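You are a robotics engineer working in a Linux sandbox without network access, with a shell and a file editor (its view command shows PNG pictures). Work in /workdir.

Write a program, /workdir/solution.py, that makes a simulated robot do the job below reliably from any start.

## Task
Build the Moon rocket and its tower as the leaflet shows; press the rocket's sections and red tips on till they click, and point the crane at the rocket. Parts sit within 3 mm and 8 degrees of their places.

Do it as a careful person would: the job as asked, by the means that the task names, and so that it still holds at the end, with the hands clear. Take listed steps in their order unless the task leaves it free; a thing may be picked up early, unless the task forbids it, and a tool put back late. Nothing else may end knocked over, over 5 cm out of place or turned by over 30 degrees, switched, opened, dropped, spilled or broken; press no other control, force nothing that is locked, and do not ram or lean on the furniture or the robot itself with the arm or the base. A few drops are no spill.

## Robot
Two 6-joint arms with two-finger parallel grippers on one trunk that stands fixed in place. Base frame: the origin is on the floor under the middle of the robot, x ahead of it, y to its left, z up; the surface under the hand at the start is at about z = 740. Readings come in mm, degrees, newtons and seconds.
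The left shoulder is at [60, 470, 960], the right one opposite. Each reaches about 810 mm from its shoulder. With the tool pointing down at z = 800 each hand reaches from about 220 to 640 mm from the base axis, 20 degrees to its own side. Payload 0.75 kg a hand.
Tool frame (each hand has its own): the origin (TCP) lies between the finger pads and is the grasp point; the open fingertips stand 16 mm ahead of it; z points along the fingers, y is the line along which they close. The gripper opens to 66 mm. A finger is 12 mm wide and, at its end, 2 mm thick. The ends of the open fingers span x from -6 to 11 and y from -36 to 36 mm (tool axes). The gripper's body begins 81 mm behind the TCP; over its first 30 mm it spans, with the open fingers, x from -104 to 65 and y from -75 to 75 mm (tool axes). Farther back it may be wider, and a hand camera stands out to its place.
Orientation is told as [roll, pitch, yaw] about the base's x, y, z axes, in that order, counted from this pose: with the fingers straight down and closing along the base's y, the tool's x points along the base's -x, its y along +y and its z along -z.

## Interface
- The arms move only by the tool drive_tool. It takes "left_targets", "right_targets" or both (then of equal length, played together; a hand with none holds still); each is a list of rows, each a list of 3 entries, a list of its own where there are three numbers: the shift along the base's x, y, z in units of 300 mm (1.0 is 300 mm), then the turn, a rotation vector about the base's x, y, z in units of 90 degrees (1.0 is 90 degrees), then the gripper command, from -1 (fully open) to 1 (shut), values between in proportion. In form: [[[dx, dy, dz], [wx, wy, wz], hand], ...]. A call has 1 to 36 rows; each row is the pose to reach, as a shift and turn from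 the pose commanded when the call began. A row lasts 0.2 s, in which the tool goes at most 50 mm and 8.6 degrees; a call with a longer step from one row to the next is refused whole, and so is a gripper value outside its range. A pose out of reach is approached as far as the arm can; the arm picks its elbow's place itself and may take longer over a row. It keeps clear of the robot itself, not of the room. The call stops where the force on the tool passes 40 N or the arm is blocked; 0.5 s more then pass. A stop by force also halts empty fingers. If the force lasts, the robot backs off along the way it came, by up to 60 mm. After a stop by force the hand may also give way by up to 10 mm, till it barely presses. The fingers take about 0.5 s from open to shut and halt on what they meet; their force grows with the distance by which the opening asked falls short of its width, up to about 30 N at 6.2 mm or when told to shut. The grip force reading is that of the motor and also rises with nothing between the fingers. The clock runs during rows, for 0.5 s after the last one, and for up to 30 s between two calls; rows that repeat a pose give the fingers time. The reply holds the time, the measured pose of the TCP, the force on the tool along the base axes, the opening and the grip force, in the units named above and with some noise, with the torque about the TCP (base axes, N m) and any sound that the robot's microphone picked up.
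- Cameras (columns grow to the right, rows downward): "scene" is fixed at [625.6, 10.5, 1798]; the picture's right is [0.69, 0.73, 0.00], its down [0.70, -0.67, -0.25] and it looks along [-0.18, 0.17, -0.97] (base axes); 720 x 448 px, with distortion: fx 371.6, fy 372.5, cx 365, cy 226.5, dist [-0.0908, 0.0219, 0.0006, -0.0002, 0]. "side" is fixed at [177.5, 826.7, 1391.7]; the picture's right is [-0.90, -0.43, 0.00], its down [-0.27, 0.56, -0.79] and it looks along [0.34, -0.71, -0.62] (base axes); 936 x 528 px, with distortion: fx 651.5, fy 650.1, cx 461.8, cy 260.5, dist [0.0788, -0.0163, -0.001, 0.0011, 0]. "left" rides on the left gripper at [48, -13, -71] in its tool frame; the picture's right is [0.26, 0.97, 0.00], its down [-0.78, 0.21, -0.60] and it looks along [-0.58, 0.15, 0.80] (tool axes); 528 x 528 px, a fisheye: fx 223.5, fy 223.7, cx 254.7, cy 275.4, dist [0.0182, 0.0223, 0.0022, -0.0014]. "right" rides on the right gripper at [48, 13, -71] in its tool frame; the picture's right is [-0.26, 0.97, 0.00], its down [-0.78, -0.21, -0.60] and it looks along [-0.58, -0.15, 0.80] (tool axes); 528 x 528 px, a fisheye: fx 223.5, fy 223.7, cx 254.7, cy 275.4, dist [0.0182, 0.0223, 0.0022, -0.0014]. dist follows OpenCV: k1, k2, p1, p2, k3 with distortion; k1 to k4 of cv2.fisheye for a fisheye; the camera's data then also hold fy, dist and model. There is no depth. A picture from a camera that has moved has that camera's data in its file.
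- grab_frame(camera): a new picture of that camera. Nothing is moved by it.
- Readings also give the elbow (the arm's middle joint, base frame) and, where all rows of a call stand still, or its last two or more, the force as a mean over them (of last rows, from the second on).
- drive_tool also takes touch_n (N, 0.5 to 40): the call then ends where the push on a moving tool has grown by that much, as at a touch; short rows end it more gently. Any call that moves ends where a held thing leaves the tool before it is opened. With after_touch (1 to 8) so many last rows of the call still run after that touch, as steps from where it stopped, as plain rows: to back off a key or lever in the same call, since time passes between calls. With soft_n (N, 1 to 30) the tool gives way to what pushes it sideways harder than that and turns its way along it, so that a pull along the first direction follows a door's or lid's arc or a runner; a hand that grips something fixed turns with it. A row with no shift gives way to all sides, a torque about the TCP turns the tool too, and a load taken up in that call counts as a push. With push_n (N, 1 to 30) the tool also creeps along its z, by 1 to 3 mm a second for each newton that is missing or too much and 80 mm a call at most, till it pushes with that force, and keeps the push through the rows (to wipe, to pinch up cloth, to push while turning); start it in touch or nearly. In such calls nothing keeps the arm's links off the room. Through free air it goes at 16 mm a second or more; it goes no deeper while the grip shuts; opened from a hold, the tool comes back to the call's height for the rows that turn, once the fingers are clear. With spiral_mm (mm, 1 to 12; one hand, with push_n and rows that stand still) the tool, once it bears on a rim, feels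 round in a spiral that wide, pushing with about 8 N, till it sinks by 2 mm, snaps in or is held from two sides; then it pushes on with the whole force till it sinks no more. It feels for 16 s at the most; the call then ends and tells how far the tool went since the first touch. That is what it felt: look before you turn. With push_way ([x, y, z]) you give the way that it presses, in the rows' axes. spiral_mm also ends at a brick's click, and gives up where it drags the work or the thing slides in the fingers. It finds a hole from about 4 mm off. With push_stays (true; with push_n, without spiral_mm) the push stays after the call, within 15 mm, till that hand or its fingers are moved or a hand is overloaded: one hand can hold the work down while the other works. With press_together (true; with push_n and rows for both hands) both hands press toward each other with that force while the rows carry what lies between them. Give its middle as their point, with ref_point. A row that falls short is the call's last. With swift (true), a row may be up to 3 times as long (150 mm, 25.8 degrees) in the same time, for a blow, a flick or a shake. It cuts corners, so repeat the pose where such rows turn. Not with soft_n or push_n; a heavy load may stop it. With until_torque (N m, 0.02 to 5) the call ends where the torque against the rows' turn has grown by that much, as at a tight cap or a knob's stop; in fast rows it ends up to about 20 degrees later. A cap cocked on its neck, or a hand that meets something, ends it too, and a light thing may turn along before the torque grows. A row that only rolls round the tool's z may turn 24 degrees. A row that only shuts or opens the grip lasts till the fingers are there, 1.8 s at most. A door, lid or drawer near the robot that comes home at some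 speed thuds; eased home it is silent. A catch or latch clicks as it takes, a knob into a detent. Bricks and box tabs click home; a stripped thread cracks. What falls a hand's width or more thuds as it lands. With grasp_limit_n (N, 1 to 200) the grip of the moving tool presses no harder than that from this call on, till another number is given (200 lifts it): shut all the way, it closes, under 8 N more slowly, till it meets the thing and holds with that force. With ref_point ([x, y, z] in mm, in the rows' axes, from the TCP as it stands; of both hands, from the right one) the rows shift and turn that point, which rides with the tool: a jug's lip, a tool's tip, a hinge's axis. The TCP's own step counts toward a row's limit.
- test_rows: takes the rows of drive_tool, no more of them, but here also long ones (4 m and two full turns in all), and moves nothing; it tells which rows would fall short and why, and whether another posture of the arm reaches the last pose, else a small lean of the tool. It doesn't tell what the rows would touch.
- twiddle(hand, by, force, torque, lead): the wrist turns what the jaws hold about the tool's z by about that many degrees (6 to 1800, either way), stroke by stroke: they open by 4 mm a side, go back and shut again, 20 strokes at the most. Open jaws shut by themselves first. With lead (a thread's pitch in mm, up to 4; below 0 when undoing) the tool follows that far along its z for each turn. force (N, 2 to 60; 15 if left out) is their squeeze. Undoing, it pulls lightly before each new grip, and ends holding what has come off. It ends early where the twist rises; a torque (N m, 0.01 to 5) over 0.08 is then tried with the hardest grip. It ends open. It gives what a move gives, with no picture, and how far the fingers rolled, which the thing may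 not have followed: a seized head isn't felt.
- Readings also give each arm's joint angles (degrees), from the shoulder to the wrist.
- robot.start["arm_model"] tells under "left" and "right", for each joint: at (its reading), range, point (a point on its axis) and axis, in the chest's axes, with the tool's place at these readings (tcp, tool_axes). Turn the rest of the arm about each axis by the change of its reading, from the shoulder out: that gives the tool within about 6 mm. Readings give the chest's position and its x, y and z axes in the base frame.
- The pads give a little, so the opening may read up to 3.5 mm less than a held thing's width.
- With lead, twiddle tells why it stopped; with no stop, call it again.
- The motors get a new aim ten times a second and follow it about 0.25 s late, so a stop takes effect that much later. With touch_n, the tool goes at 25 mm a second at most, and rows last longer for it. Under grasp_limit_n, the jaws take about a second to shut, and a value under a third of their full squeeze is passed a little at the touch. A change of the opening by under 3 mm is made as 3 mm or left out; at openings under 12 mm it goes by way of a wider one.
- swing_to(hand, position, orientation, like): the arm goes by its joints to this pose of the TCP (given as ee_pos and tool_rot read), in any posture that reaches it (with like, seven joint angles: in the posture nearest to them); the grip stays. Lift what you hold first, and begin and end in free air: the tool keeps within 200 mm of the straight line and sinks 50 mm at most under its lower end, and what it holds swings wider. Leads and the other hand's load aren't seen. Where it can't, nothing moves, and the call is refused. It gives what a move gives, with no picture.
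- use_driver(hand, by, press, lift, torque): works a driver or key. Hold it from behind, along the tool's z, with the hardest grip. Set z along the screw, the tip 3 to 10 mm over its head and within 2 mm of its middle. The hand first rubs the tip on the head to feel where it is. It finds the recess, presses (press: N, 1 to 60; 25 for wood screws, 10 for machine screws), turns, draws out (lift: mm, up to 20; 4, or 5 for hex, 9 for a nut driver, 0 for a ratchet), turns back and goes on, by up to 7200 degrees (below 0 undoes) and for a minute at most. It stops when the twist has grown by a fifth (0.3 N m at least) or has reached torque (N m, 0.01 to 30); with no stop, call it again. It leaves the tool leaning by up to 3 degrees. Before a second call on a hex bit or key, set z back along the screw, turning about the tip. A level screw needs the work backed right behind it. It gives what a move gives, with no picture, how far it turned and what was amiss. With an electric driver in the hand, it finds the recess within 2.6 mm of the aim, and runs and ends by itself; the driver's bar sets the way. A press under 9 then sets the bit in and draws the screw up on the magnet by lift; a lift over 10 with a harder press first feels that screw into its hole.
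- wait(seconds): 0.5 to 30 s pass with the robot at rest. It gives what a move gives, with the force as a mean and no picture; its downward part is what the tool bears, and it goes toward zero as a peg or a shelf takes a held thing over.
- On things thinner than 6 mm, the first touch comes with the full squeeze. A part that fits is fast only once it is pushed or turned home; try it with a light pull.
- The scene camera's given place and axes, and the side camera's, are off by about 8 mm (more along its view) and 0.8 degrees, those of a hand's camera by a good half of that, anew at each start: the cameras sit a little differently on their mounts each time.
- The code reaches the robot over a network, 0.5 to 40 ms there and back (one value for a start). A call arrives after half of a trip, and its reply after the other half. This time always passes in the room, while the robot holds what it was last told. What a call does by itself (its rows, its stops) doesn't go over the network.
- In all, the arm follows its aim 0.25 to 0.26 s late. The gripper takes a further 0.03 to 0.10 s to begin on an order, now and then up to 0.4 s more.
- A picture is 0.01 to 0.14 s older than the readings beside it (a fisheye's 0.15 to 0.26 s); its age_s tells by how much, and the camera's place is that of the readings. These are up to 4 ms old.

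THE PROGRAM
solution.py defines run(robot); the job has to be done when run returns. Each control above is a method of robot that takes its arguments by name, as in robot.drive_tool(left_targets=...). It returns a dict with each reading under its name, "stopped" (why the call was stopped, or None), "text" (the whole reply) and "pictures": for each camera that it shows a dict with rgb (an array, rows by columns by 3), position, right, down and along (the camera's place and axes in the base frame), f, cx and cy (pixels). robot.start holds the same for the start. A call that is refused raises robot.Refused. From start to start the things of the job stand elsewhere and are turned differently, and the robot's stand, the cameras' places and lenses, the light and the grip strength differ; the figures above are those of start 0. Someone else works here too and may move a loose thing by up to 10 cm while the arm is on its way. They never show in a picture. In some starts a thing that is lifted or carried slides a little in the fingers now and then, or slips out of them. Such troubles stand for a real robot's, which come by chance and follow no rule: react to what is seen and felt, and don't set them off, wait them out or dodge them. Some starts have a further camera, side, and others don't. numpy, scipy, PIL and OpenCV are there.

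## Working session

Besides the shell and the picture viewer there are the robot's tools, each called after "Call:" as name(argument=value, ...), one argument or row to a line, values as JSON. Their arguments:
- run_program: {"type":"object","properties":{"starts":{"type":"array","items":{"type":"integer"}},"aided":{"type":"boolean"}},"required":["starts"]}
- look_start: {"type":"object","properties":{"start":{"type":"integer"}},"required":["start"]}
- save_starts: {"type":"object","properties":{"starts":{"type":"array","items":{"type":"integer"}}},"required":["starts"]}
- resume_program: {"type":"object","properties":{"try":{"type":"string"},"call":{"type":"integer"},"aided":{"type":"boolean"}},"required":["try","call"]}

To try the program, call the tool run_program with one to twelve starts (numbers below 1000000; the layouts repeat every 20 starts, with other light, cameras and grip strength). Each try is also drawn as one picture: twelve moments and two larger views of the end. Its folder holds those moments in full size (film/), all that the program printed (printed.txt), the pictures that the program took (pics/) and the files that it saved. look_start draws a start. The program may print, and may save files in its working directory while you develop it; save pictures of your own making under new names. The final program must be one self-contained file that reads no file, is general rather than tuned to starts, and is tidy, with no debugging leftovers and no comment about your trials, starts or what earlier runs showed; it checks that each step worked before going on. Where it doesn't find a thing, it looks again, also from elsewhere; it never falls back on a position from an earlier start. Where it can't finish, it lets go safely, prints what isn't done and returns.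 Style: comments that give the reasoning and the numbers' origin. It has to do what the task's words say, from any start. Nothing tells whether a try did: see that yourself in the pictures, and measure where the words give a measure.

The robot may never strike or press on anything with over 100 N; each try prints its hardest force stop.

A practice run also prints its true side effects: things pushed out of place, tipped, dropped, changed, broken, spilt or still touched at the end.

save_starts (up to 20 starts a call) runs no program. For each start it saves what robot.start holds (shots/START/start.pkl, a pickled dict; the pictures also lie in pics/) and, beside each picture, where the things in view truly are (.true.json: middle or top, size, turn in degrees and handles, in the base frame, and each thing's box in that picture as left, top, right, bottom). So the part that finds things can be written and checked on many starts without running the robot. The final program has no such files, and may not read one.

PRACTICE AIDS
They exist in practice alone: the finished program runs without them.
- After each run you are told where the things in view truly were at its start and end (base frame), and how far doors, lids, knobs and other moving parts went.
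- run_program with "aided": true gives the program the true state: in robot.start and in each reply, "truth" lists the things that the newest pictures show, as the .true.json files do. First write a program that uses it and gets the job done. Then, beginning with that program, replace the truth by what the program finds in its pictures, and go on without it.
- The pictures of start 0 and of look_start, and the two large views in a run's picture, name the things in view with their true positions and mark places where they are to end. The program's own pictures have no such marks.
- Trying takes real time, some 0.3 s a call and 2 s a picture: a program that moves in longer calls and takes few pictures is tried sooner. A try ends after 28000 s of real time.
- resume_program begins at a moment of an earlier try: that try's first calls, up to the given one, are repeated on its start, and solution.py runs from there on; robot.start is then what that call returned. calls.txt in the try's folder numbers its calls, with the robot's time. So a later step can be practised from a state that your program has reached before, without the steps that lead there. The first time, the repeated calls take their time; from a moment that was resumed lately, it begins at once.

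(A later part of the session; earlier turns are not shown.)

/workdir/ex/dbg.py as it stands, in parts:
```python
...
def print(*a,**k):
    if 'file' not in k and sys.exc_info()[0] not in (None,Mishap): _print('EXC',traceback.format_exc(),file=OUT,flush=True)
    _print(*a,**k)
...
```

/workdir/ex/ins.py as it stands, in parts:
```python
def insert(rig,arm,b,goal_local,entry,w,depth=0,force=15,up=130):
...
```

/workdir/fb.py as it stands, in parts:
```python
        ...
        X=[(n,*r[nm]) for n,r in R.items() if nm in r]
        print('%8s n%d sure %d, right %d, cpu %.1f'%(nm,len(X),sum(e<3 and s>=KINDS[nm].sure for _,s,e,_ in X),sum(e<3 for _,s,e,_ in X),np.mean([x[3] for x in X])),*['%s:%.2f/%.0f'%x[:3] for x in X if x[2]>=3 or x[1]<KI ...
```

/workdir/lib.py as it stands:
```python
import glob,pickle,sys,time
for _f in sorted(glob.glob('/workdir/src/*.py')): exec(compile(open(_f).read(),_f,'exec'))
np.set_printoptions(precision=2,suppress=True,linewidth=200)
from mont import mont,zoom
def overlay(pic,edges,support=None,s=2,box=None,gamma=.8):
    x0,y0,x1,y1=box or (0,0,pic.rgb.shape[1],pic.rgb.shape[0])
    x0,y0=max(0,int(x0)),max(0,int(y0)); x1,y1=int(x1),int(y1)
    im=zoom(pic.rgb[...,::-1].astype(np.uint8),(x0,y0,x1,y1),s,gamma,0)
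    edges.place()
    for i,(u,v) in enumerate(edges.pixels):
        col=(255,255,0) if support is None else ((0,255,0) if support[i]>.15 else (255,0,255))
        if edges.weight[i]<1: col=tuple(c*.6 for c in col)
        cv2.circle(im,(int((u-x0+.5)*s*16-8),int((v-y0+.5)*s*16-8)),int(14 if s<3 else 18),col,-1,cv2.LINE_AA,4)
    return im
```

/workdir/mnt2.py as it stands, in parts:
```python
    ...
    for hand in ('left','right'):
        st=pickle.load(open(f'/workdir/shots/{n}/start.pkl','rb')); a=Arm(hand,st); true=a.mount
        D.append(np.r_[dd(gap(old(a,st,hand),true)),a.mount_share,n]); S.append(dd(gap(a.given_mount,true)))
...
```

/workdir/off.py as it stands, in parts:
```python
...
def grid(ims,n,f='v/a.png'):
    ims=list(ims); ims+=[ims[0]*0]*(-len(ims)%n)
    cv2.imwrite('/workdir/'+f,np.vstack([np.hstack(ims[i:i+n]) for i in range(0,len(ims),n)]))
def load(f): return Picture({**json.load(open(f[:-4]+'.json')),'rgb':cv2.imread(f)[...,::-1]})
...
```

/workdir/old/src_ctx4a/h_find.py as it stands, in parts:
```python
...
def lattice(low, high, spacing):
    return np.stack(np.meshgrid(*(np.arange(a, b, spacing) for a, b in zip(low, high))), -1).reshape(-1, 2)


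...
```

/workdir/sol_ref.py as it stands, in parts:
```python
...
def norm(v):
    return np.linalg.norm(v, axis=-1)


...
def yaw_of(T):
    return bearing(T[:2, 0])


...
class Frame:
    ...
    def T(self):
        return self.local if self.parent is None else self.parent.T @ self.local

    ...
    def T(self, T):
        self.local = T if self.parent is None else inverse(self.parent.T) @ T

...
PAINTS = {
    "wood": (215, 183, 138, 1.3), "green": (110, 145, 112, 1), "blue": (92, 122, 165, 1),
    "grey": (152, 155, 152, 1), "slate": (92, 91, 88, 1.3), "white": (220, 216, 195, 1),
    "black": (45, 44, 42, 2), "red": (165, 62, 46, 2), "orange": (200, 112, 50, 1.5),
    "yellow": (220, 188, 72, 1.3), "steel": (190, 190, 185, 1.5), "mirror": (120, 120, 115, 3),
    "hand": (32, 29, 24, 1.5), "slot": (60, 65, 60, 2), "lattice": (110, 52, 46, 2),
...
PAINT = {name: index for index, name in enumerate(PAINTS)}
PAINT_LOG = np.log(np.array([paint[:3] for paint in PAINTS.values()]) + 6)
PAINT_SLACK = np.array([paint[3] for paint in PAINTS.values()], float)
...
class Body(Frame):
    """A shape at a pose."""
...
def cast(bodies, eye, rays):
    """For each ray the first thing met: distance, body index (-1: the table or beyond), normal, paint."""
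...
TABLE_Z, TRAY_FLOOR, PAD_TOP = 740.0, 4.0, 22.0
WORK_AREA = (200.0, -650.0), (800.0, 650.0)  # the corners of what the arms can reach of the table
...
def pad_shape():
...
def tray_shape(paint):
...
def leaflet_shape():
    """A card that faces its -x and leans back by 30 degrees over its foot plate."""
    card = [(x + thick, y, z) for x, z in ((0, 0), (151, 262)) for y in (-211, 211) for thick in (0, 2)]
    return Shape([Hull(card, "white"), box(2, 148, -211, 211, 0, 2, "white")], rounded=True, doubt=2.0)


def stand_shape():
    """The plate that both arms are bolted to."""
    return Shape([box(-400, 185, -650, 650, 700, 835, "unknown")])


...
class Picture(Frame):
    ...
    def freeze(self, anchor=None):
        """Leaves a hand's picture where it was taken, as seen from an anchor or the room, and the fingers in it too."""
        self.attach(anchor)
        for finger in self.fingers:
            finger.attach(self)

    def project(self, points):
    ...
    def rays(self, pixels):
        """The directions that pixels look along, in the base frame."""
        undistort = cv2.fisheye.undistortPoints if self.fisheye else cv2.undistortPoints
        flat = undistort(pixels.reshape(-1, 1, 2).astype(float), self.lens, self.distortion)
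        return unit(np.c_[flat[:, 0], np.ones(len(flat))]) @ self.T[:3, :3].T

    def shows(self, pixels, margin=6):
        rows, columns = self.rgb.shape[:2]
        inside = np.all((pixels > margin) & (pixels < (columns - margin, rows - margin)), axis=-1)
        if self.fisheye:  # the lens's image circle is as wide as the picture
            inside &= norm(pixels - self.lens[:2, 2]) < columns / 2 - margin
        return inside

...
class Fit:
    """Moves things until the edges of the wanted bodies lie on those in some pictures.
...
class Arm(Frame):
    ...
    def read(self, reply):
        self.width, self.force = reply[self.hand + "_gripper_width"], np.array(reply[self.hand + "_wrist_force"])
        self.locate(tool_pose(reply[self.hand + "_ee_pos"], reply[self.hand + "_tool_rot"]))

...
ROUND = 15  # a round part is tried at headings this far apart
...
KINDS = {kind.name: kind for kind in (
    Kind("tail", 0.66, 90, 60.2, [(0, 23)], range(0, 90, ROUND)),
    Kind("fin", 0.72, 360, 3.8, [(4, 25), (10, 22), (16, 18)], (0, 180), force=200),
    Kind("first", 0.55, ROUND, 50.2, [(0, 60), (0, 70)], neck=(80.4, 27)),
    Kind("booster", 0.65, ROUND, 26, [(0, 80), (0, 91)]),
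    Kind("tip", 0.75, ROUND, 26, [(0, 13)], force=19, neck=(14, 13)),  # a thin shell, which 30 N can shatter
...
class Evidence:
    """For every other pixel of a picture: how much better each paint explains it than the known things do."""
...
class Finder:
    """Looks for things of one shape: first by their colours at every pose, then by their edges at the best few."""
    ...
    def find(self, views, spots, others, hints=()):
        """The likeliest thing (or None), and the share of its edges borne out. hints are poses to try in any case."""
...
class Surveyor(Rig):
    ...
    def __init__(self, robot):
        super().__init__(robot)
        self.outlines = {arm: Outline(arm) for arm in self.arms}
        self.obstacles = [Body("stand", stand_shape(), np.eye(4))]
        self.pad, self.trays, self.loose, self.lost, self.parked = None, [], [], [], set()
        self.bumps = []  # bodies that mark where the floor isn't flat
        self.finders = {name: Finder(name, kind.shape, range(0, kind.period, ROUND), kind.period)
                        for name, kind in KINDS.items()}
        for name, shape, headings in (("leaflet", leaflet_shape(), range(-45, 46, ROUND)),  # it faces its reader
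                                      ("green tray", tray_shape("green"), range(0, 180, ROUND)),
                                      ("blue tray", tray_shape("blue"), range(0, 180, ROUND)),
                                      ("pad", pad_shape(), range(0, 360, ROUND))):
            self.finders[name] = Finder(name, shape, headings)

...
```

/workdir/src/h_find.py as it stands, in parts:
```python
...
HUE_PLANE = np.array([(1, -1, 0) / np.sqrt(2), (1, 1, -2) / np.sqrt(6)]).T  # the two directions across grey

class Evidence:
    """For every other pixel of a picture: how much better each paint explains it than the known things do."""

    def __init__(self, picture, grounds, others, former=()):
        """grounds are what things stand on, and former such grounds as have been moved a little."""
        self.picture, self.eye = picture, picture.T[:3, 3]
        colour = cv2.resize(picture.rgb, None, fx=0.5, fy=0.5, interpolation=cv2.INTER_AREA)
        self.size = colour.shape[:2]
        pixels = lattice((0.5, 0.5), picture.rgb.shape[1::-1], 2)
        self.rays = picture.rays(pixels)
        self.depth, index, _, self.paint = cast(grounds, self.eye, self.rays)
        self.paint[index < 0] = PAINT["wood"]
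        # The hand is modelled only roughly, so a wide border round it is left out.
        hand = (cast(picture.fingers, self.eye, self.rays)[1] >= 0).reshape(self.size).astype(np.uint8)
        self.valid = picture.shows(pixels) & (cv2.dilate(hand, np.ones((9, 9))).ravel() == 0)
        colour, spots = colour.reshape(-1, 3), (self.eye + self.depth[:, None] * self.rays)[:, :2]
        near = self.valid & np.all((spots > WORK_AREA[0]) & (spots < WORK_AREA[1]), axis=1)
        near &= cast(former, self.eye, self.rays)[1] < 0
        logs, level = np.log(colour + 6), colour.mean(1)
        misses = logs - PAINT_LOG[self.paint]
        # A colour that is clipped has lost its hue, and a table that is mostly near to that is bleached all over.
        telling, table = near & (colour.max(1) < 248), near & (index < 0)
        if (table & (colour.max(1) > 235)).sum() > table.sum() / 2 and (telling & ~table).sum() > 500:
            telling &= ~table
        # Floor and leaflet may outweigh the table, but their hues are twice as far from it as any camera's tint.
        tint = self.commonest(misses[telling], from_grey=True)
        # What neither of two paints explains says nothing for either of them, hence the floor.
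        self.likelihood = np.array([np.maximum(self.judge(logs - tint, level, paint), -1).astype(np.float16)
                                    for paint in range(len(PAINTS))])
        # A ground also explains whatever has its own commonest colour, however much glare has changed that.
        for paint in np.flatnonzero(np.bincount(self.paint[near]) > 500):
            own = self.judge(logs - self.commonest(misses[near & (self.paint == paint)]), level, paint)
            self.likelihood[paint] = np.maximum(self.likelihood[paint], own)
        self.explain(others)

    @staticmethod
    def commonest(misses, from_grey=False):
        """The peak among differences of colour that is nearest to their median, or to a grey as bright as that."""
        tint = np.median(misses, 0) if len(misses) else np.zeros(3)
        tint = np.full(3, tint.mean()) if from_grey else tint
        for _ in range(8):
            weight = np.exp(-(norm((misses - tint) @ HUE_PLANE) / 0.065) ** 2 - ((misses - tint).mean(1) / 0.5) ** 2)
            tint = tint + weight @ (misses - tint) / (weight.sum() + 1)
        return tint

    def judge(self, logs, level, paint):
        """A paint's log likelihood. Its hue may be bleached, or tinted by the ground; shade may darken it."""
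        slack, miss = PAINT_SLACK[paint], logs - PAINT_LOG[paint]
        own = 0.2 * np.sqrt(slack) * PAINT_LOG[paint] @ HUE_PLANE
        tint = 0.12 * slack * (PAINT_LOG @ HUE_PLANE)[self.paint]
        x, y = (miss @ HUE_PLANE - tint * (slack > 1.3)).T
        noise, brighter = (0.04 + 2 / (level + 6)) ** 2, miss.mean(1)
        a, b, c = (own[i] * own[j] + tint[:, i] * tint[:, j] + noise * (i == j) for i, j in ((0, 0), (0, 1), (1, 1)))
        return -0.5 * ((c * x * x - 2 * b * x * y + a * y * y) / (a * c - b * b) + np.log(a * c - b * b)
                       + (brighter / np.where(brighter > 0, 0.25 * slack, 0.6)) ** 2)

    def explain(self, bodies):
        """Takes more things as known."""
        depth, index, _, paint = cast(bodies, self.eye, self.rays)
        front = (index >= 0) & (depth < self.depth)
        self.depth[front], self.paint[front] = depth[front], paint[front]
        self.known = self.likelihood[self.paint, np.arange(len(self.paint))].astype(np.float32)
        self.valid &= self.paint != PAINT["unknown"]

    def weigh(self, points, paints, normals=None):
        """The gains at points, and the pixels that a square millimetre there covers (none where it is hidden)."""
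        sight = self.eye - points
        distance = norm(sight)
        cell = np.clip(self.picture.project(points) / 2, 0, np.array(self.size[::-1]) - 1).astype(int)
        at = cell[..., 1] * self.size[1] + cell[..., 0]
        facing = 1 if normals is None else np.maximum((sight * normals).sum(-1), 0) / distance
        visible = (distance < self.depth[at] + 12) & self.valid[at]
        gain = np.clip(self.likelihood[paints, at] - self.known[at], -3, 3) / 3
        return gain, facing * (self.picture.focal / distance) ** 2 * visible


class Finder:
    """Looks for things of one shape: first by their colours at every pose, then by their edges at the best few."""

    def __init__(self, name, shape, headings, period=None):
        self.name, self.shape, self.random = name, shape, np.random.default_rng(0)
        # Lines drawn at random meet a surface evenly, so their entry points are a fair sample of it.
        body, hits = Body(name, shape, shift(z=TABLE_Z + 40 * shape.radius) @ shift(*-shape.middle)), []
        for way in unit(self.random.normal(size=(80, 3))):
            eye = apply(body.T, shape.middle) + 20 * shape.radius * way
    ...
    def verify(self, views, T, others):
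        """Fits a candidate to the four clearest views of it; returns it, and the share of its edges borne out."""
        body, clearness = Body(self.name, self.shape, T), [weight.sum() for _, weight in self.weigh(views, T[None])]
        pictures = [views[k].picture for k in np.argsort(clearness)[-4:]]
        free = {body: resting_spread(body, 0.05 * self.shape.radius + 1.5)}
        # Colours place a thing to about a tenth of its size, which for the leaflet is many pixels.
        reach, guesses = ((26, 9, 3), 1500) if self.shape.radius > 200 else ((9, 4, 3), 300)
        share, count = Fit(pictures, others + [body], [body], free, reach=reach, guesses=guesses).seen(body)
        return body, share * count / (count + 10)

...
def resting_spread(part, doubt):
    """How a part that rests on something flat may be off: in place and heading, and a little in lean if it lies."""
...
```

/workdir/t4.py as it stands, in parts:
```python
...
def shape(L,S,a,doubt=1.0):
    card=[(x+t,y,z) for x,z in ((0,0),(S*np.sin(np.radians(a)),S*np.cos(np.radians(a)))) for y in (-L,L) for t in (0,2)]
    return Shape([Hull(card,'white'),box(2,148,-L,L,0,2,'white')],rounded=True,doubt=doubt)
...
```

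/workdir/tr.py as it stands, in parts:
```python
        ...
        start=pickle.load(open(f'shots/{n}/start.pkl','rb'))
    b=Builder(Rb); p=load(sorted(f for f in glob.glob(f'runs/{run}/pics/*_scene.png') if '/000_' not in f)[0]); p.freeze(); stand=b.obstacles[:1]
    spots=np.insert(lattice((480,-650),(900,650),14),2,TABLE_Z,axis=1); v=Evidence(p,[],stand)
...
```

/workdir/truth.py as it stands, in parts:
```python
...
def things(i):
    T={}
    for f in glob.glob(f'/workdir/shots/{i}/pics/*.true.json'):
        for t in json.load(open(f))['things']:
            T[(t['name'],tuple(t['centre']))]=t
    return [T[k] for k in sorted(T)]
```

View /workdir/v/a.png

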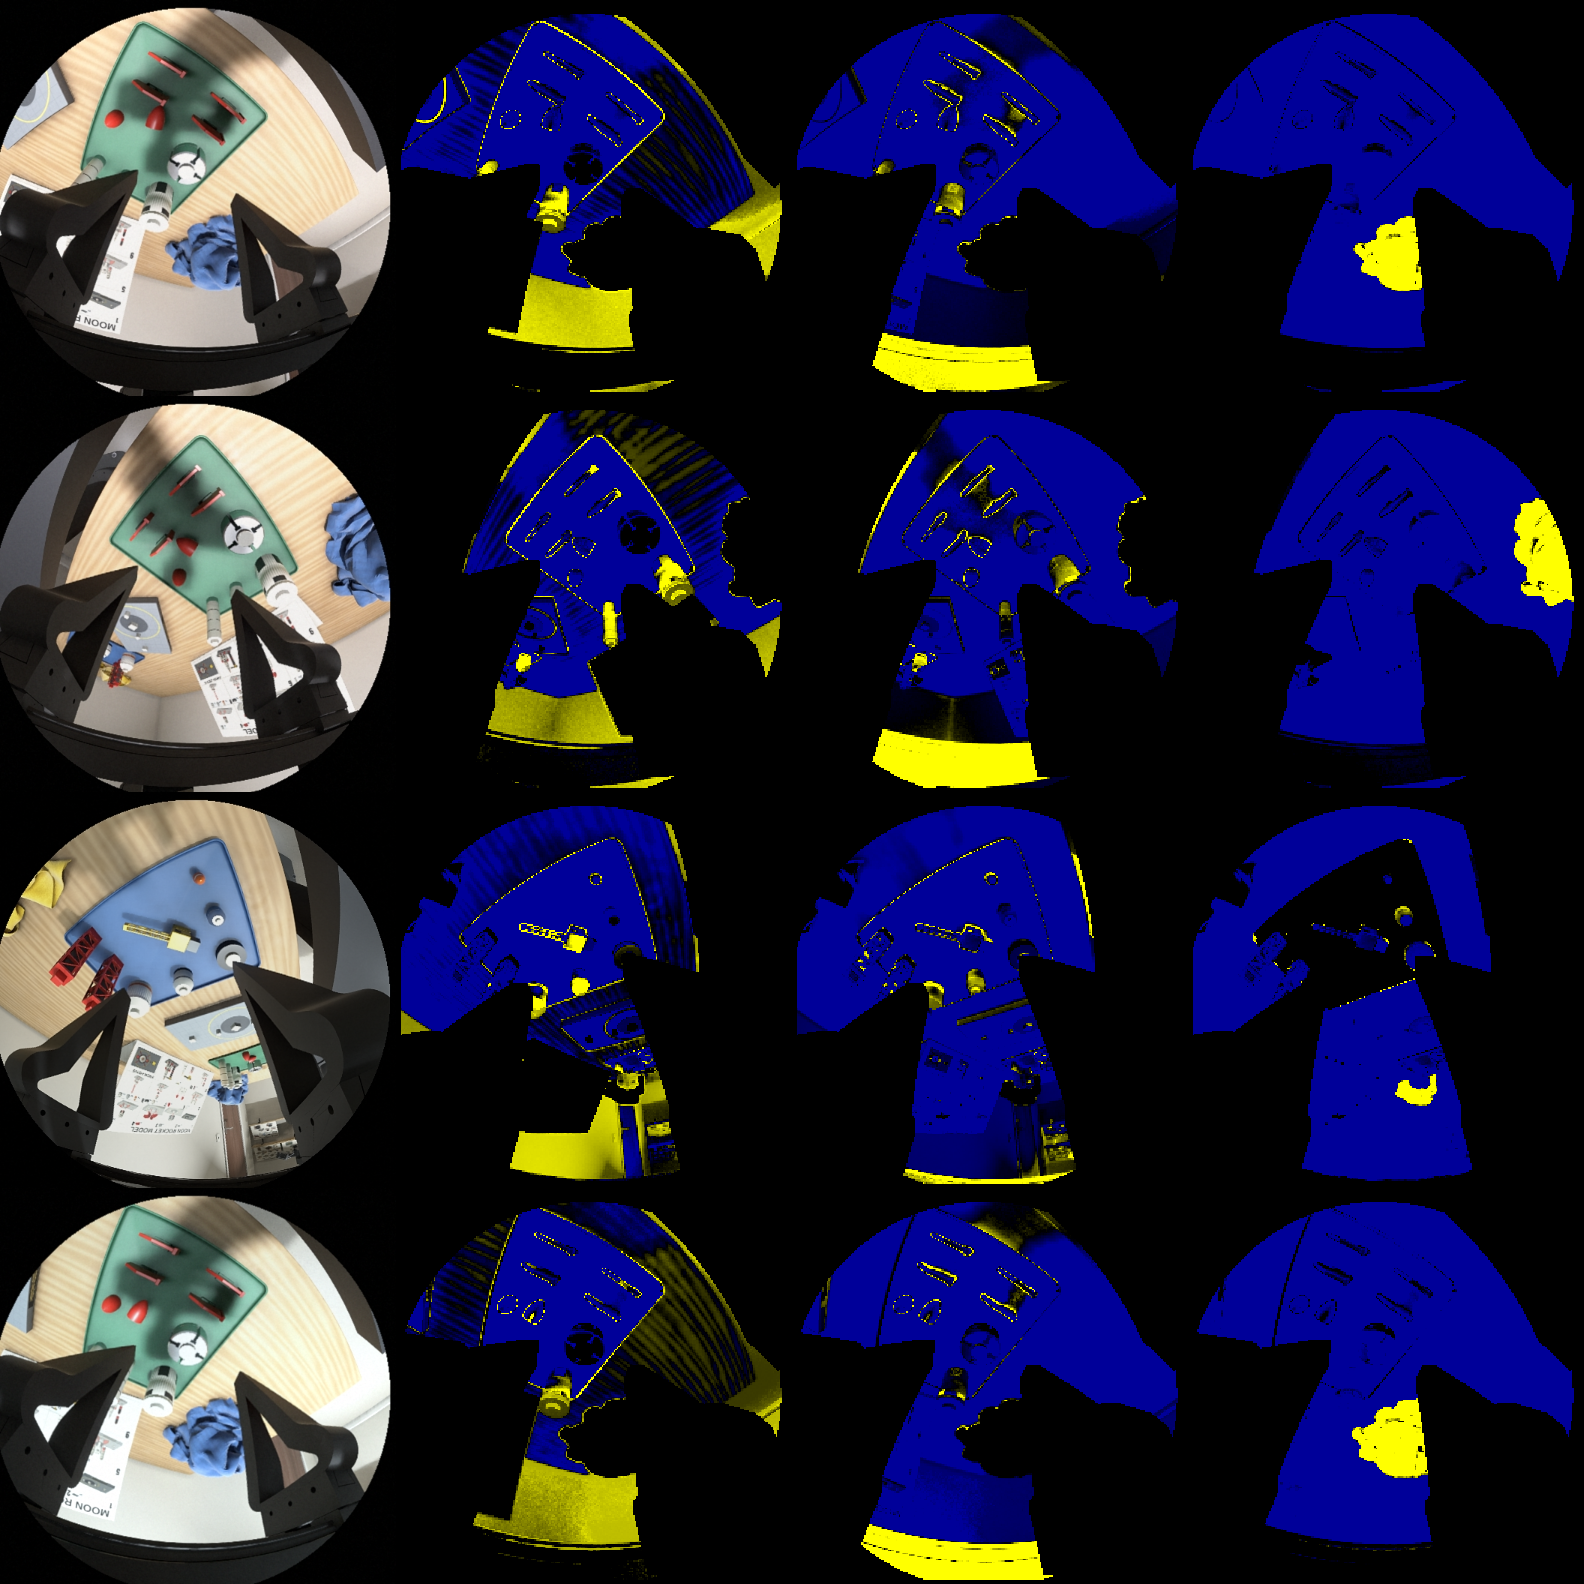

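```bash
cd /workdir && export OMP_NUM_THREADS=1 && python - <<'E'
s=open('src/h_find.py').read()
a=s.index('class Evidence:'); b=s.index('class Finder:')
new='''class Evidence:
    """For every other pixel of a picture: how much better each paint explains it than the ground there does."""

    def __init__(self, picture, grounds, others, former=()):
        """grounds are what things stand on, and former such grounds as have been moved a little."""
        self.picture, self.eye = picture, picture.T[:3, 3]
        colour = cv2.resize(picture.rgb, None, fx=0.5, fy=0.5, interpolation=cv2.INTER_AREA)
        self.size = colour.shape[:2]
        pixels = lattice((0.5, 0.5), picture.rgb.shape[1::-1], 2)
        self.rays = picture.rays(pixels)
        self.depth, index, _, self.paint = cast(grounds, self.eye, self.rays)
        self.paint[index < 0] = PAINT["wood"]
        # The hand is modelled only roughly, so a wide border round it is left out.
        hand = (cast(picture.fingers, self.eye, self.rays)[1] >= 0).reshape(self.size).astype(np.uint8)
        self.valid = picture.shows(pixels) & (cv2.dilate(hand, np.ones((9, 9))).ravel() == 0)
        self.explain(others)
        self.colour, spots = colour.reshape(-1, 3), (self.eye + self.depth[:, None] * self.rays)[:, :2]
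        near = self.valid & np.all((spots > WORK_AREA[0]) & (spots < WORK_AREA[1]), axis=1)
        near &= cast(former, self.eye, self.rays)[1] < 0
        # Only the exposure is made up for: glare changes the grounds' hues by more than a camera's tint does.
        exposure = np.median((np.log(self.colour + 6) - PAINT_LOG[self.paint])[near]) if near.any() else 0
        # What neither of two paints explains says nothing for either of them, hence the floor.
        likelihood = np.array([np.maximum(self.judge(paint, exposure), -1) for paint in range(len(PAINTS))], np.float32)
        # A ground also explains whatever has its own commonest colour, however much glare has changed that.
        for paint in np.flatnonzero(np.bincount(self.paint[near]) > 500):
            own = self.commonest(self.misses(paint)[near & (self.paint == paint)])
            likelihood[paint] = np.maximum(likelihood[paint], self.judge(paint, own))
        ground = likelihood[self.paint, np.arange(len(self.paint))]
        self.gain = np.clip((likelihood - ground) / 3, -1, 1).astype(np.float16)

    def misses(self, paint, offset=0):
        """How the log colours differ from a paint's. A channel near its limit may in truth be as high as any other."""
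        misses = np.log(self.colour + 6) - PAINT_LOG[paint] - offset
        return misses + np.clip((self.colour - 225) / 30, 0, 1) * (misses.max(1, keepdims=True) - misses)

    @staticmethod
    def commonest(misses):
        """The peak among differences of colour that is nearest to their median."""
        peak = np.median(misses, 0)
        for _ in range(8):
            weight = np.exp(-(norm((misses - peak) @ HUE_PLANE) / 0.065) ** 2 - ((misses - peak).mean(1) / 0.5) ** 2)
            peak = peak + weight @ (misses - peak) / (weight.sum() + 1)
        return peak

    def judge(self, paint, offset):
        """A paint's log likelihood. Its hue may be bleached, or tinted by the ground; shade may darken it."""
        slack, miss = PAINT_SLACK[paint], self.misses(paint, offset)
        own = 0.2 * np.sqrt(slack) * PAINT_LOG[paint] @ HUE_PLANE
        tint = 0.12 * slack * (PAINT_LOG @ HUE_PLANE)[self.paint]
        x, y = (miss @ HUE_PLANE - tint * (slack > 1.3)).T
        noise, brighter = (0.04 + 2 / (self.colour.mean(1) + 6)) ** 2, miss.mean(1)
        a, b, c = (own[i] * own[j] + tint[:, i] * tint[:, j] + noise * (i == j) for i, j in ((0, 0), (0, 1), (1, 1)))
        return -0.5 * ((c * x * x - 2 * b * x * y + a * y * y) / (a * c - b * b) + np.log(a * c - b * b)
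                       + (brighter / np.where(brighter > 0, 0.25 * slack, 0.6)) ** 2)

    def explain(self, bodies):
        """Leaves out the pixels of things that are known, since a glaring top would pass for a white part."""
        depth, index, _, _ = cast(bodies, self.eye, self.rays)
        self.valid &= (index < 0) | (depth > self.depth)

    def weigh(self, points, paints, normals=None):
        """The gains at points, and the pixels that a square millimetre there covers (none where it is hidden)."""
        distance = norm(self.eye - points)
        sight = (self.eye - points) / distance[..., None]
        cell = np.clip(self.picture.project(points) / 2, 0, np.array(self.size[::-1]) - 1).astype(int)
        at = cell[..., 1] * self.size[1] + cell[..., 0]
        gain, facing = self.gain[paints, at], 1
        if normals is not None:
            facing = np.maximum((sight * normals).sum(-1), 0)
            # Metal that mirrors the line of sight downwards shows the ground, and so tells nothing.
            gain = gain * ((paints != PAINT["mirror"]) | (2 * facing * normals[..., 2] > sight[..., 2]))
        visible = (distance < self.depth[at] + 12) & self.valid[at]
        return gain, facing * (self.picture.focal / distance) ** 2 * visible


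'''
s=s[:a]+new+s[b:]
old=s[s.index("        free = {body: resting_spread(body, 0.05"):s.index("        share, count = Fit(pictures, others + [body]")]
s=s.replace(old,'''        # Colours place a thing to about a tenth of its size, which for the leaflet is many pixels.
        free = {body: resting_spread(body, 3 + min(0.08 * self.shape.radius, 3 + 0.04 * self.shape.radius))}
        reach, guesses = ((26, 9, 3), 1500) if self.shape.radius > 200 else ((16, 5, 3), 400)
''')
open('src/h_find.py','w').write(s)
E
ls *.py; grep -l "find_landmarks" *.py; python - <<'E'
from lib import *
for n,k in KINDS.items(): print(n,round(k.shape.radius,1),end='; ')
print([round(s.radius) for s in (pad_shape(),tray_shape('green'),leaflet_shape())])
E
```

```text
armfit.py
ba.py
build.py
cam.py
camfit.py
cb.py
corr.py
ed.py
endv.py
exlib.py
fb.py
fric.py
gm.py
hand.py
lib.py
mem.py
mkres.py
mnt.py
mnt2.py
mont.py
mstat.py
off.py
paints.py
ph.py
pj.py
pj2.py
plot.py
pr.py
pst.py
refind.py
rs.py
shapes_d.py
sol_ref.py
solution.py
svl.py
t.py
t1.py
t4.py
t5.py
t6.py
t7.py
tints.py
tipfit.py
tipw.py
tl.py
tl2.py
tparts.py
tplan.py
tr.py
truth.py
tscene.py
undef.py
wb.py
sol_ref.py
solution.py
tail 37.1; fin 32.0; first 51.2; booster 55.0; tip 21.2; ring 28.1; second 41.2; third 29.5; capsule 21.1; escape 17.9; tower 59.0; crane 57.0; [137, 172, 260]
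```

```bash
cd /workdir && export OMP_NUM_THREADS=1 && sed -i 's/resting_spread(body, 3 + min(0.08 \* self.shape.radius, 3 + 0.04 \* self.shape.radius))/resting_spread(body, 4 + 0.05 * self.shape.radius)/' src/h_find.py && cat truth.py | head -20 && cat > lb.py <<'E'
"""landmark benchmark on the first scene picture with parked arms (and the start's side picture): lb.py old|new"""
from off import *
import truth,os
if sys.argv[1]=='old': exec(open('sol_ref.py').read())
FN={n:Finder(n,s,h) for n,s,h in (("leaflet", leaflet_shape(), range(-45, 46, ROUND)),("green tray", tray_shape("green"), range(0, 180, ROUND)),("blue tray", tray_shape("blue"), range(0, 180, ROUND)),("pad", pad_shape(), range(0, 360, ROUND)))}
spots=np.insert(lattice((200,-650),(900,650),14),2,TABLE_Z,axis=1); stand=[Body("stand",stand_shape(),np.eye(4))]
runs={}
for r in sorted(glob.glob('runs/0*')):
    n=int(r.split('start')[1]); f=sorted(x for x in glob.glob(r+'/pics/*_scene.png') if '/000_' not in x)
    if f and os.path.exists(f'shots/{n}/start.pkl') and int(r[5:8]) not in (29,30,31,43,44,45,46): runs[n]=f[0]
R=[]
for n,f in runs.items():
    if len(sys.argv)>2 and str(n) not in sys.argv[2:]: continue
    t=time.process_time(); p=load(f); p.freeze(); known=list(stand); v=Evidence(p,[],known); out={}
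    for name in FN:
        b,sh=FN[name].find([v],spots[spots[:,0]>480] if name=='leaflet' else spots,known); out[name]=(sh,b.T if b else None)
        if sh>.6: known.append(b); v.explain([b])
    pad=[x for x in truth.things(n) if 'pad' in x['name']][0]; T=out['pad'][1]
    e=norm(T[:2,3]-pad['centre'][:2]) if T is not None else 999
    R.append((n,out)); print(n,*['%.2f'%out[k][0] for k in FN],'pad off %.0f yaw %.0f'%(e,yaw_of(T) if T is not None else 999),'cpu %.1f'%(time.process_time()-t),'  <<<' if min(o[0] for o in out.values())<=.75 or e>35 else '',flush=True)
pickle.dump(R,open('lb_%s.pkl'%sys.argv[1],'wb'))
E
(python lb.py old > lb_old.txt & python lb.py new > lb_new.txt; wait); paste lb_old.txt lb_new.txt | column -t | cut -c1-170
```

```text
import json,glob
def things(i):
    T={}
    for f in glob.glob(f'/workdir/shots/{i}/pics/*.true.json'):
        for t in json.load(open(f))['things']:
            T[(t['name'],tuple(t['centre']))]=t
    return [T[k] for k in sorted(T)]bash: column: command not found
```

```bash
cd /workdir && paste lb_old.txt lb_new.txt | cut -c1-170
```

```text
0 0.92 0.85 0.89 0.95 pad off 13 yaw 18 cpu 1.2 	0 0.61 0.85 0.90 0.95 pad off 13 yaw 18 cpu 1.6   <<<
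2 0.95 0.88 0.89 0.98 pad off 3 yaw 136 cpu 1.2 	2 0.95 0.89 0.89 0.98 pad off 3 yaw 136 cpu 1.3 
5 0.97 0.76 0.88 0.74 pad off 14 yaw -120 cpu 1.6   <<<	5 0.97 0.77 0.87 0.74 pad off 14 yaw -120 cpu 1.7   <<<
21 0.93 0.80 0.89 0.95 pad off 8 yaw 175 cpu 1.2 	21 0.93 0.75 0.90 0.95 pad off 8 yaw 175 cpu 1.4   <<<
22 0.95 0.85 0.92 0.96 pad off 11 yaw 136 cpu 1.1 	22 0.94 0.85 0.92 0.96 pad off 11 yaw 136 cpu 1.3 
25 0.94 0.93 0.91 0.95 pad off 4 yaw -121 cpu 1.2 	25 0.77 0.93 0.91 0.95 pad off 4 yaw -121 cpu 1.5 
23 0.92 0.91 0.87 0.96 pad off 12 yaw 90 cpu 1.4 	23 0.91 0.91 0.86 0.96 pad off 12 yaw 90 cpu 1.5 
26 0.90 0.84 0.88 0.95 pad off 18 yaw 12 cpu 1.4 	26 0.91 0.86 0.88 0.95 pad off 18 yaw 12 cpu 1.5 
27 0.94 0.87 0.88 0.96 pad off 8 yaw -122 cpu 1.2 	27 0.93 0.86 0.86 0.96 pad off 8 yaw -122 cpu 1.5 
43 0.90 0.85 0.82 0.93 pad off 23 yaw 90 cpu 1.3 	43 0.89 0.85 0.81 0.93 pad off 23 yaw 90 cpu 1.5 
45 0.74 0.87 0.87 0.91 pad off 12 yaw -121 cpu 1.2   <<<	45 0.76 0.84 0.87 0.90 pad off 12 yaw -121 cpu 1.4 
48 0.95 0.90 0.91 0.95 pad off 5 yaw -150 cpu 1.4 	48 0.95 0.90 0.91 0.32 pad off 341 yaw 80 cpu 1.8   <<<
49 0.96 0.88 0.88 0.94 pad off 7 yaw -158 cpu 1.3 	49 0.96 0.89 0.84 0.94 pad off 7 yaw -158 cpu 1.5 
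50 0.96 0.86 0.90 0.95 pad off 19 yaw 32 cpu 1.3 	50 0.96 0.85 0.89 0.95 pad off 19 yaw 32 cpu 1.5 
51 0.87 0.88 0.83 0.94 pad off 10 yaw -16 cpu 1.3 	51 0.87 0.87 0.85 0.94 pad off 10 yaw -16 cpu 1.5 
60 0.85 0.82 0.82 0.93 pad off 17 yaw 18 cpu 1.4 	60 0.60 0.84 0.87 0.93 pad off 17 yaw 18 cpu 1.8   <<<
64 0.85 0.81 0.85 0.95 pad off 19 yaw 128 cpu 1.3 	64 0.85 0.82 0.84 0.95 pad off 19 yaw 128 cpu 1.7 
70 0.95 0.88 0.82 0.94 pad off 21 yaw 33 cpu 1.3 	70 0.66 0.88 0.80 0.94 pad off 21 yaw 33 cpu 1.8   <<<
72 0.96 0.83 0.87 0.96 pad off 13 yaw -172 cpu 1.3 	72 0.78 0.87 0.86 0.95 pad off 13 yaw -172 cpu 1.5 
73 0.93 0.78 0.85 0.96 pad off 12 yaw -52 cpu 1.3 	73 0.93 0.94 0.90 0.96 pad off 12 yaw -52 cpu 1.5 
74 0.96 0.83 0.84 0.94 pad off 24 yaw 77 cpu 1.3 	74 0.96 0.85 0.85 0.94 pad off 24 yaw 77 cpu 1.5 
75 0.94 0.92 0.91 0.95 pad off 2 yaw 22 cpu 1.2 	75 0.94 0.92 0.91 0.95 pad off 2 yaw 22 cpu 1.4 
76 0.86 0.91 0.84 0.96 pad off 8 yaw -71 cpu 1.3 	76 0.45 0.92 0.86 0.96 pad off 8 yaw -71 cpu 1.7   <<<
77 0.95 0.81 0.85 0.94 pad off 21 yaw -29 cpu 1.2 	77 0.95 0.82 0.87 0.93 pad off 21 yaw -29 cpu 1.6 
78 0.95 0.90 0.91 0.96 pad off 22 yaw -167 cpu 1.3 	78 0.94 0.90 0.90 0.96 pad off 22 yaw -167 cpu 1.4 
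79 0.81 0.83 0.86 0.93 pad off 17 yaw -78 cpu 1.3 	79 0.51 0.83 0.87 0.93 pad off 17 yaw -78 cpu 1.6   <<<
80 0.94 0.84 0.88 0.95 pad off 7 yaw 18 cpu 1.3 	80 0.93 0.84 0.88 0.95 pad off 7 yaw 18 cpu 1.4 
81 0.94 0.89 0.88 0.96 pad off 2 yaw 175 cpu 1.2 	81 0.94 0.88 0.90 0.96 pad off 2 yaw 175 cpu 1.5 
82 0.95 0.87 0.87 0.95 pad off 9 yaw 136 cpu 1.3 	82 0.96 0.86 0.86 0.95 pad off 9 yaw 136 cpu 1.4 
85 0.89 0.85 0.89 0.96 pad off 15 yaw -120 cpu 1.3 	85 0.91 0.90 0.86 0.96 pad off 15 yaw -120 cpu 1.4 
87 0.93 0.91 0.88 0.97 pad off 16 yaw -123 cpu 1.4 	87 0.93 0.91 0.86 0.97 pad off 16 yaw -123 cpu 1.4 
83 0.97 0.88 0.89 0.94 pad off 15 yaw 91 cpu 1.3 	83 0.97 0.89 0.89 0.94 pad off 15 yaw 91 cpu 1.4 
86 0.93 0.90 0.86 0.96 pad off 25 yaw 11 cpu 1.3 	86 0.94 0.91 0.83 0.96 pad off 25 yaw 11 cpu 1.4 
89 0.36 0.77 0.41 0.32 pad off 176 yaw -84 cpu 2.2   <<<	89 0.78 0.77 0.39 0.26 pad off 60 yaw 144 cpu 2.2   <<<
90 0.84 0.92 0.91 0.96 pad off 15 yaw 32 cpu 1.3 	90 0.96 0.92 0.92 0.96 pad off 15 yaw 32 cpu 1.4 
91 0.96 0.85 0.90 0.93 pad off 17 yaw -16 cpu 1.4 	91 0.96 0.83 0.88 0.93 pad off 17 yaw -16 cpu 1.5 
92 0.90 0.81 0.87 0.95 pad off 13 yaw -173 cpu 1.4 	92 0.52 0.81 0.88 0.95 pad off 13 yaw -173 cpu 1.7   <<<
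103 0.85 0.72 0.90 0.95 pad off 23 yaw 89 cpu 1.4   <<<	103 0.78 0.85 0.91 0.95 pad off 23 yaw 89 cpu 1.5 
104 0.96 0.89 0.88 0.95 pad off 16 yaw 127 cpu 1.5 	104 0.96 0.89 0.87 0.95 pad off 16 yaw 127 cpu 1.4 
107 0.94 0.87 0.86 0.95 pad off 11 yaw -121 cpu 1.3 	107 0.95 0.88 0.80 0.95 pad off 11 yaw -121 cpu 1.4 
108 0.96 0.80 0.87 0.96 pad off 11 yaw -150 cpu 1.3 	108 0.92 0.79 0.86 0.96 pad off 11 yaw -150 cpu 1.5 
93 0.96 0.88 0.82 0.96 pad off 14 yaw -52 cpu 1.2 	93 0.96 0.88 0.81 0.96 pad off 14 yaw -52 cpu 1.4 
94 0.96 0.85 0.89 0.95 pad off 21 yaw 77 cpu 1.2 	94 0.96 0.84 0.88 0.95 pad off 21 yaw 77 cpu 1.3 
95 0.96 0.83 0.89 0.93 pad off 9 yaw 23 cpu 1.2 	95 0.96 0.86 0.89 0.93 pad off 9 yaw 23 cpu 1.5 
96 0.91 0.87 0.89 0.95 pad off 8 yaw -72 cpu 1.2 	96 0.91 0.87 0.89 0.95 pad off 8 yaw -72 cpu 1.5 
97 0.92 0.90 0.85 0.96 pad off 7 yaw -29 cpu 1.2 	97 0.92 0.88 0.86 0.96 pad off 7 yaw -29 cpu 1.5 
98 0.96 0.89 0.83 0.95 pad off 11 yaw -167 cpu 1.2 	98 0.96 0.88 0.83 0.95 pad off 11 yaw -167 cpu 1.4 
100 0.95 0.79 0.89 0.96 pad off 6 yaw 18 cpu 1.2 	100 0.95 0.79 0.89 0.96 pad off 6 yaw 18 cpu 1.5 
101 0.95 0.82 0.84 0.95 pad off 2 yaw 176 cpu 1.2 	101 0.95 0.82 0.85 0.95 pad off 2 yaw 176 cpu 1.4 
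102 0.90 0.84 0.89 0.95 pad off 2 yaw 135 cpu 1.2 	102 0.92 0.83 0.88 0.95 pad off 2 yaw 135 cpu 1.4 
105 0.95 0.92 0.89 0.95 pad off 18 yaw -121 cpu 1.2 	105 0.95 0.90 0.88 0.95 pad off 18 yaw -121 cpu 1.4 
106 0.94 0.85 0.81 0.95 pad off 13 yaw 12 cpu 1.2 	106 0.93 0.88 0.84 0.95 pad off 13 yaw 12 cpu 1.4 
99 0.87 0.85 0.87 0.94 pad off 20 yaw -78 cpu 1.2 	99 0.87 0.84 0.84 0.94 pad off 20 yaw -78 cpu 1.4 
1009 0.97 0.71 0.82 0.95 pad off 10 yaw -158 cpu 1.3   <<<	1009 0.97 0.90 0.85 0.95 pad off 10 yaw -158 cpu 1.4 
12314 0.93 0.86 0.89 0.95 pad off 14 yaw 76 cpu 1.2 	12314 0.94 0.90 0.87 0.95 pad off 14 yaw 76 cpu 1.4 
20015 0.76 0.83 0.91 0.95 pad off 19 yaw 22 cpu 1.3 	20015 0.93 0.85 0.90 0.95 pad off 19 yaw 22 cpu 1.4 
2310 0.95 0.86 0.89 0.94 pad off 7 yaw 33 cpu 1.2 	2310 0.94 0.86 0.88 0.94 pad off 7 yaw 33 cpu 1.4 
33316 0.76 0.86 0.86 0.92 pad off 17 yaw -71 cpu 1.3 	33316 0.77 0.86 0.89 0.91 pad off 17 yaw -71 cpu 1.4 
4511 0.92 0.91 0.85 0.95 pad off 5 yaw -17 cpu 1.2 	4511 0.92 0.91 0.86 0.95 pad off 5 yaw -16 cpu 1.4 
45617 0.95 0.91 0.89 0.95 pad off 16 yaw -29 cpu 1.2 	45617 0.95 0.91 0.89 0.95 pad off 16 yaw -29 cpu 1.3 
61207 0.85 0.93 0.87 0.96 pad off 8 yaw -122 cpu 1.2 	61207 0.83 0.93 0.91 0.96 pad off 8 yaw -122 cpu 1.2 
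7712 0.89 0.85 0.90 0.94 pad off 10 yaw -173 cpu 1.2 	7712 0.89 0.90 0.90 0.95 pad off 10 yaw -173 cpu 1.2 
77704 0.57 0.89 0.87 0.33 pad off 288 yaw 65 cpu 1.6   <<<	77704 0.96 0.86 0.87 0.31 pad off 567 yaw -26 cpu 1.3   <<<
9913 0.93 0.92 0.86 0.95 pad off 13 yaw -53 cpu 1.2 	9913 0.94 0.91 0.86 0.95 pad off 13 yaw -53 cpu 1.2 
130018 0.94 0.80 0.91 0.95 pad off 16 yaw -167 cpu 1.3 	130018 0.94 0.82 0.90 0.95 pad off 16 yaw -167 cpu 1.3 
140019 0.94 0.86 0.86 0.78 pad off 14 yaw -78 cpu 1.4 	140019 0.94 0.86 0.80 0.78 pad off 14 yaw -78 cpu 1.4 
```

```bash
cd /workdir && export OMP_NUM_THREADS=1 && cat > lg.py <<'E'
from off import *
New=Evidence
exec(open('sol_ref.py').read()); Old=Evidence
stand=[Body("stand",stand_shape(),np.eye(4))]; ims=[]
for item in sys.argv[1:]:
    n,nm=item.split(':')
    f=sorted(x for x in glob.glob(sorted(glob.glob(f'runs/0*_start{n}'))[-1]+'/pics/*_scene.png') if '/000_' not in x)[0]; p=load(f); p.freeze()
    ims.append(cv2.resize(p.rgb[...,::-1].astype(np.uint8),(540,336)))
    for E in Old,New:
        v=E(p,[],stand); g=((v.gain[PAINT[nm]].astype(float) if E is New else np.clip(v.likelihood[PAINT[nm]]-v.known,-3,3)/3)*v.valid).reshape(v.size)
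        ims.append(cv2.resize((np.dstack([np.maximum(-g,0)*.6,np.maximum(g,0),np.maximum(g,0)])*255).astype(np.uint8),(540,336),interpolation=cv2.INTER_NEAREST))
grid(ims,3)
E
python lg.py 76:white 92:white 48:grey 77704:grey
```

```text
(no output)
```

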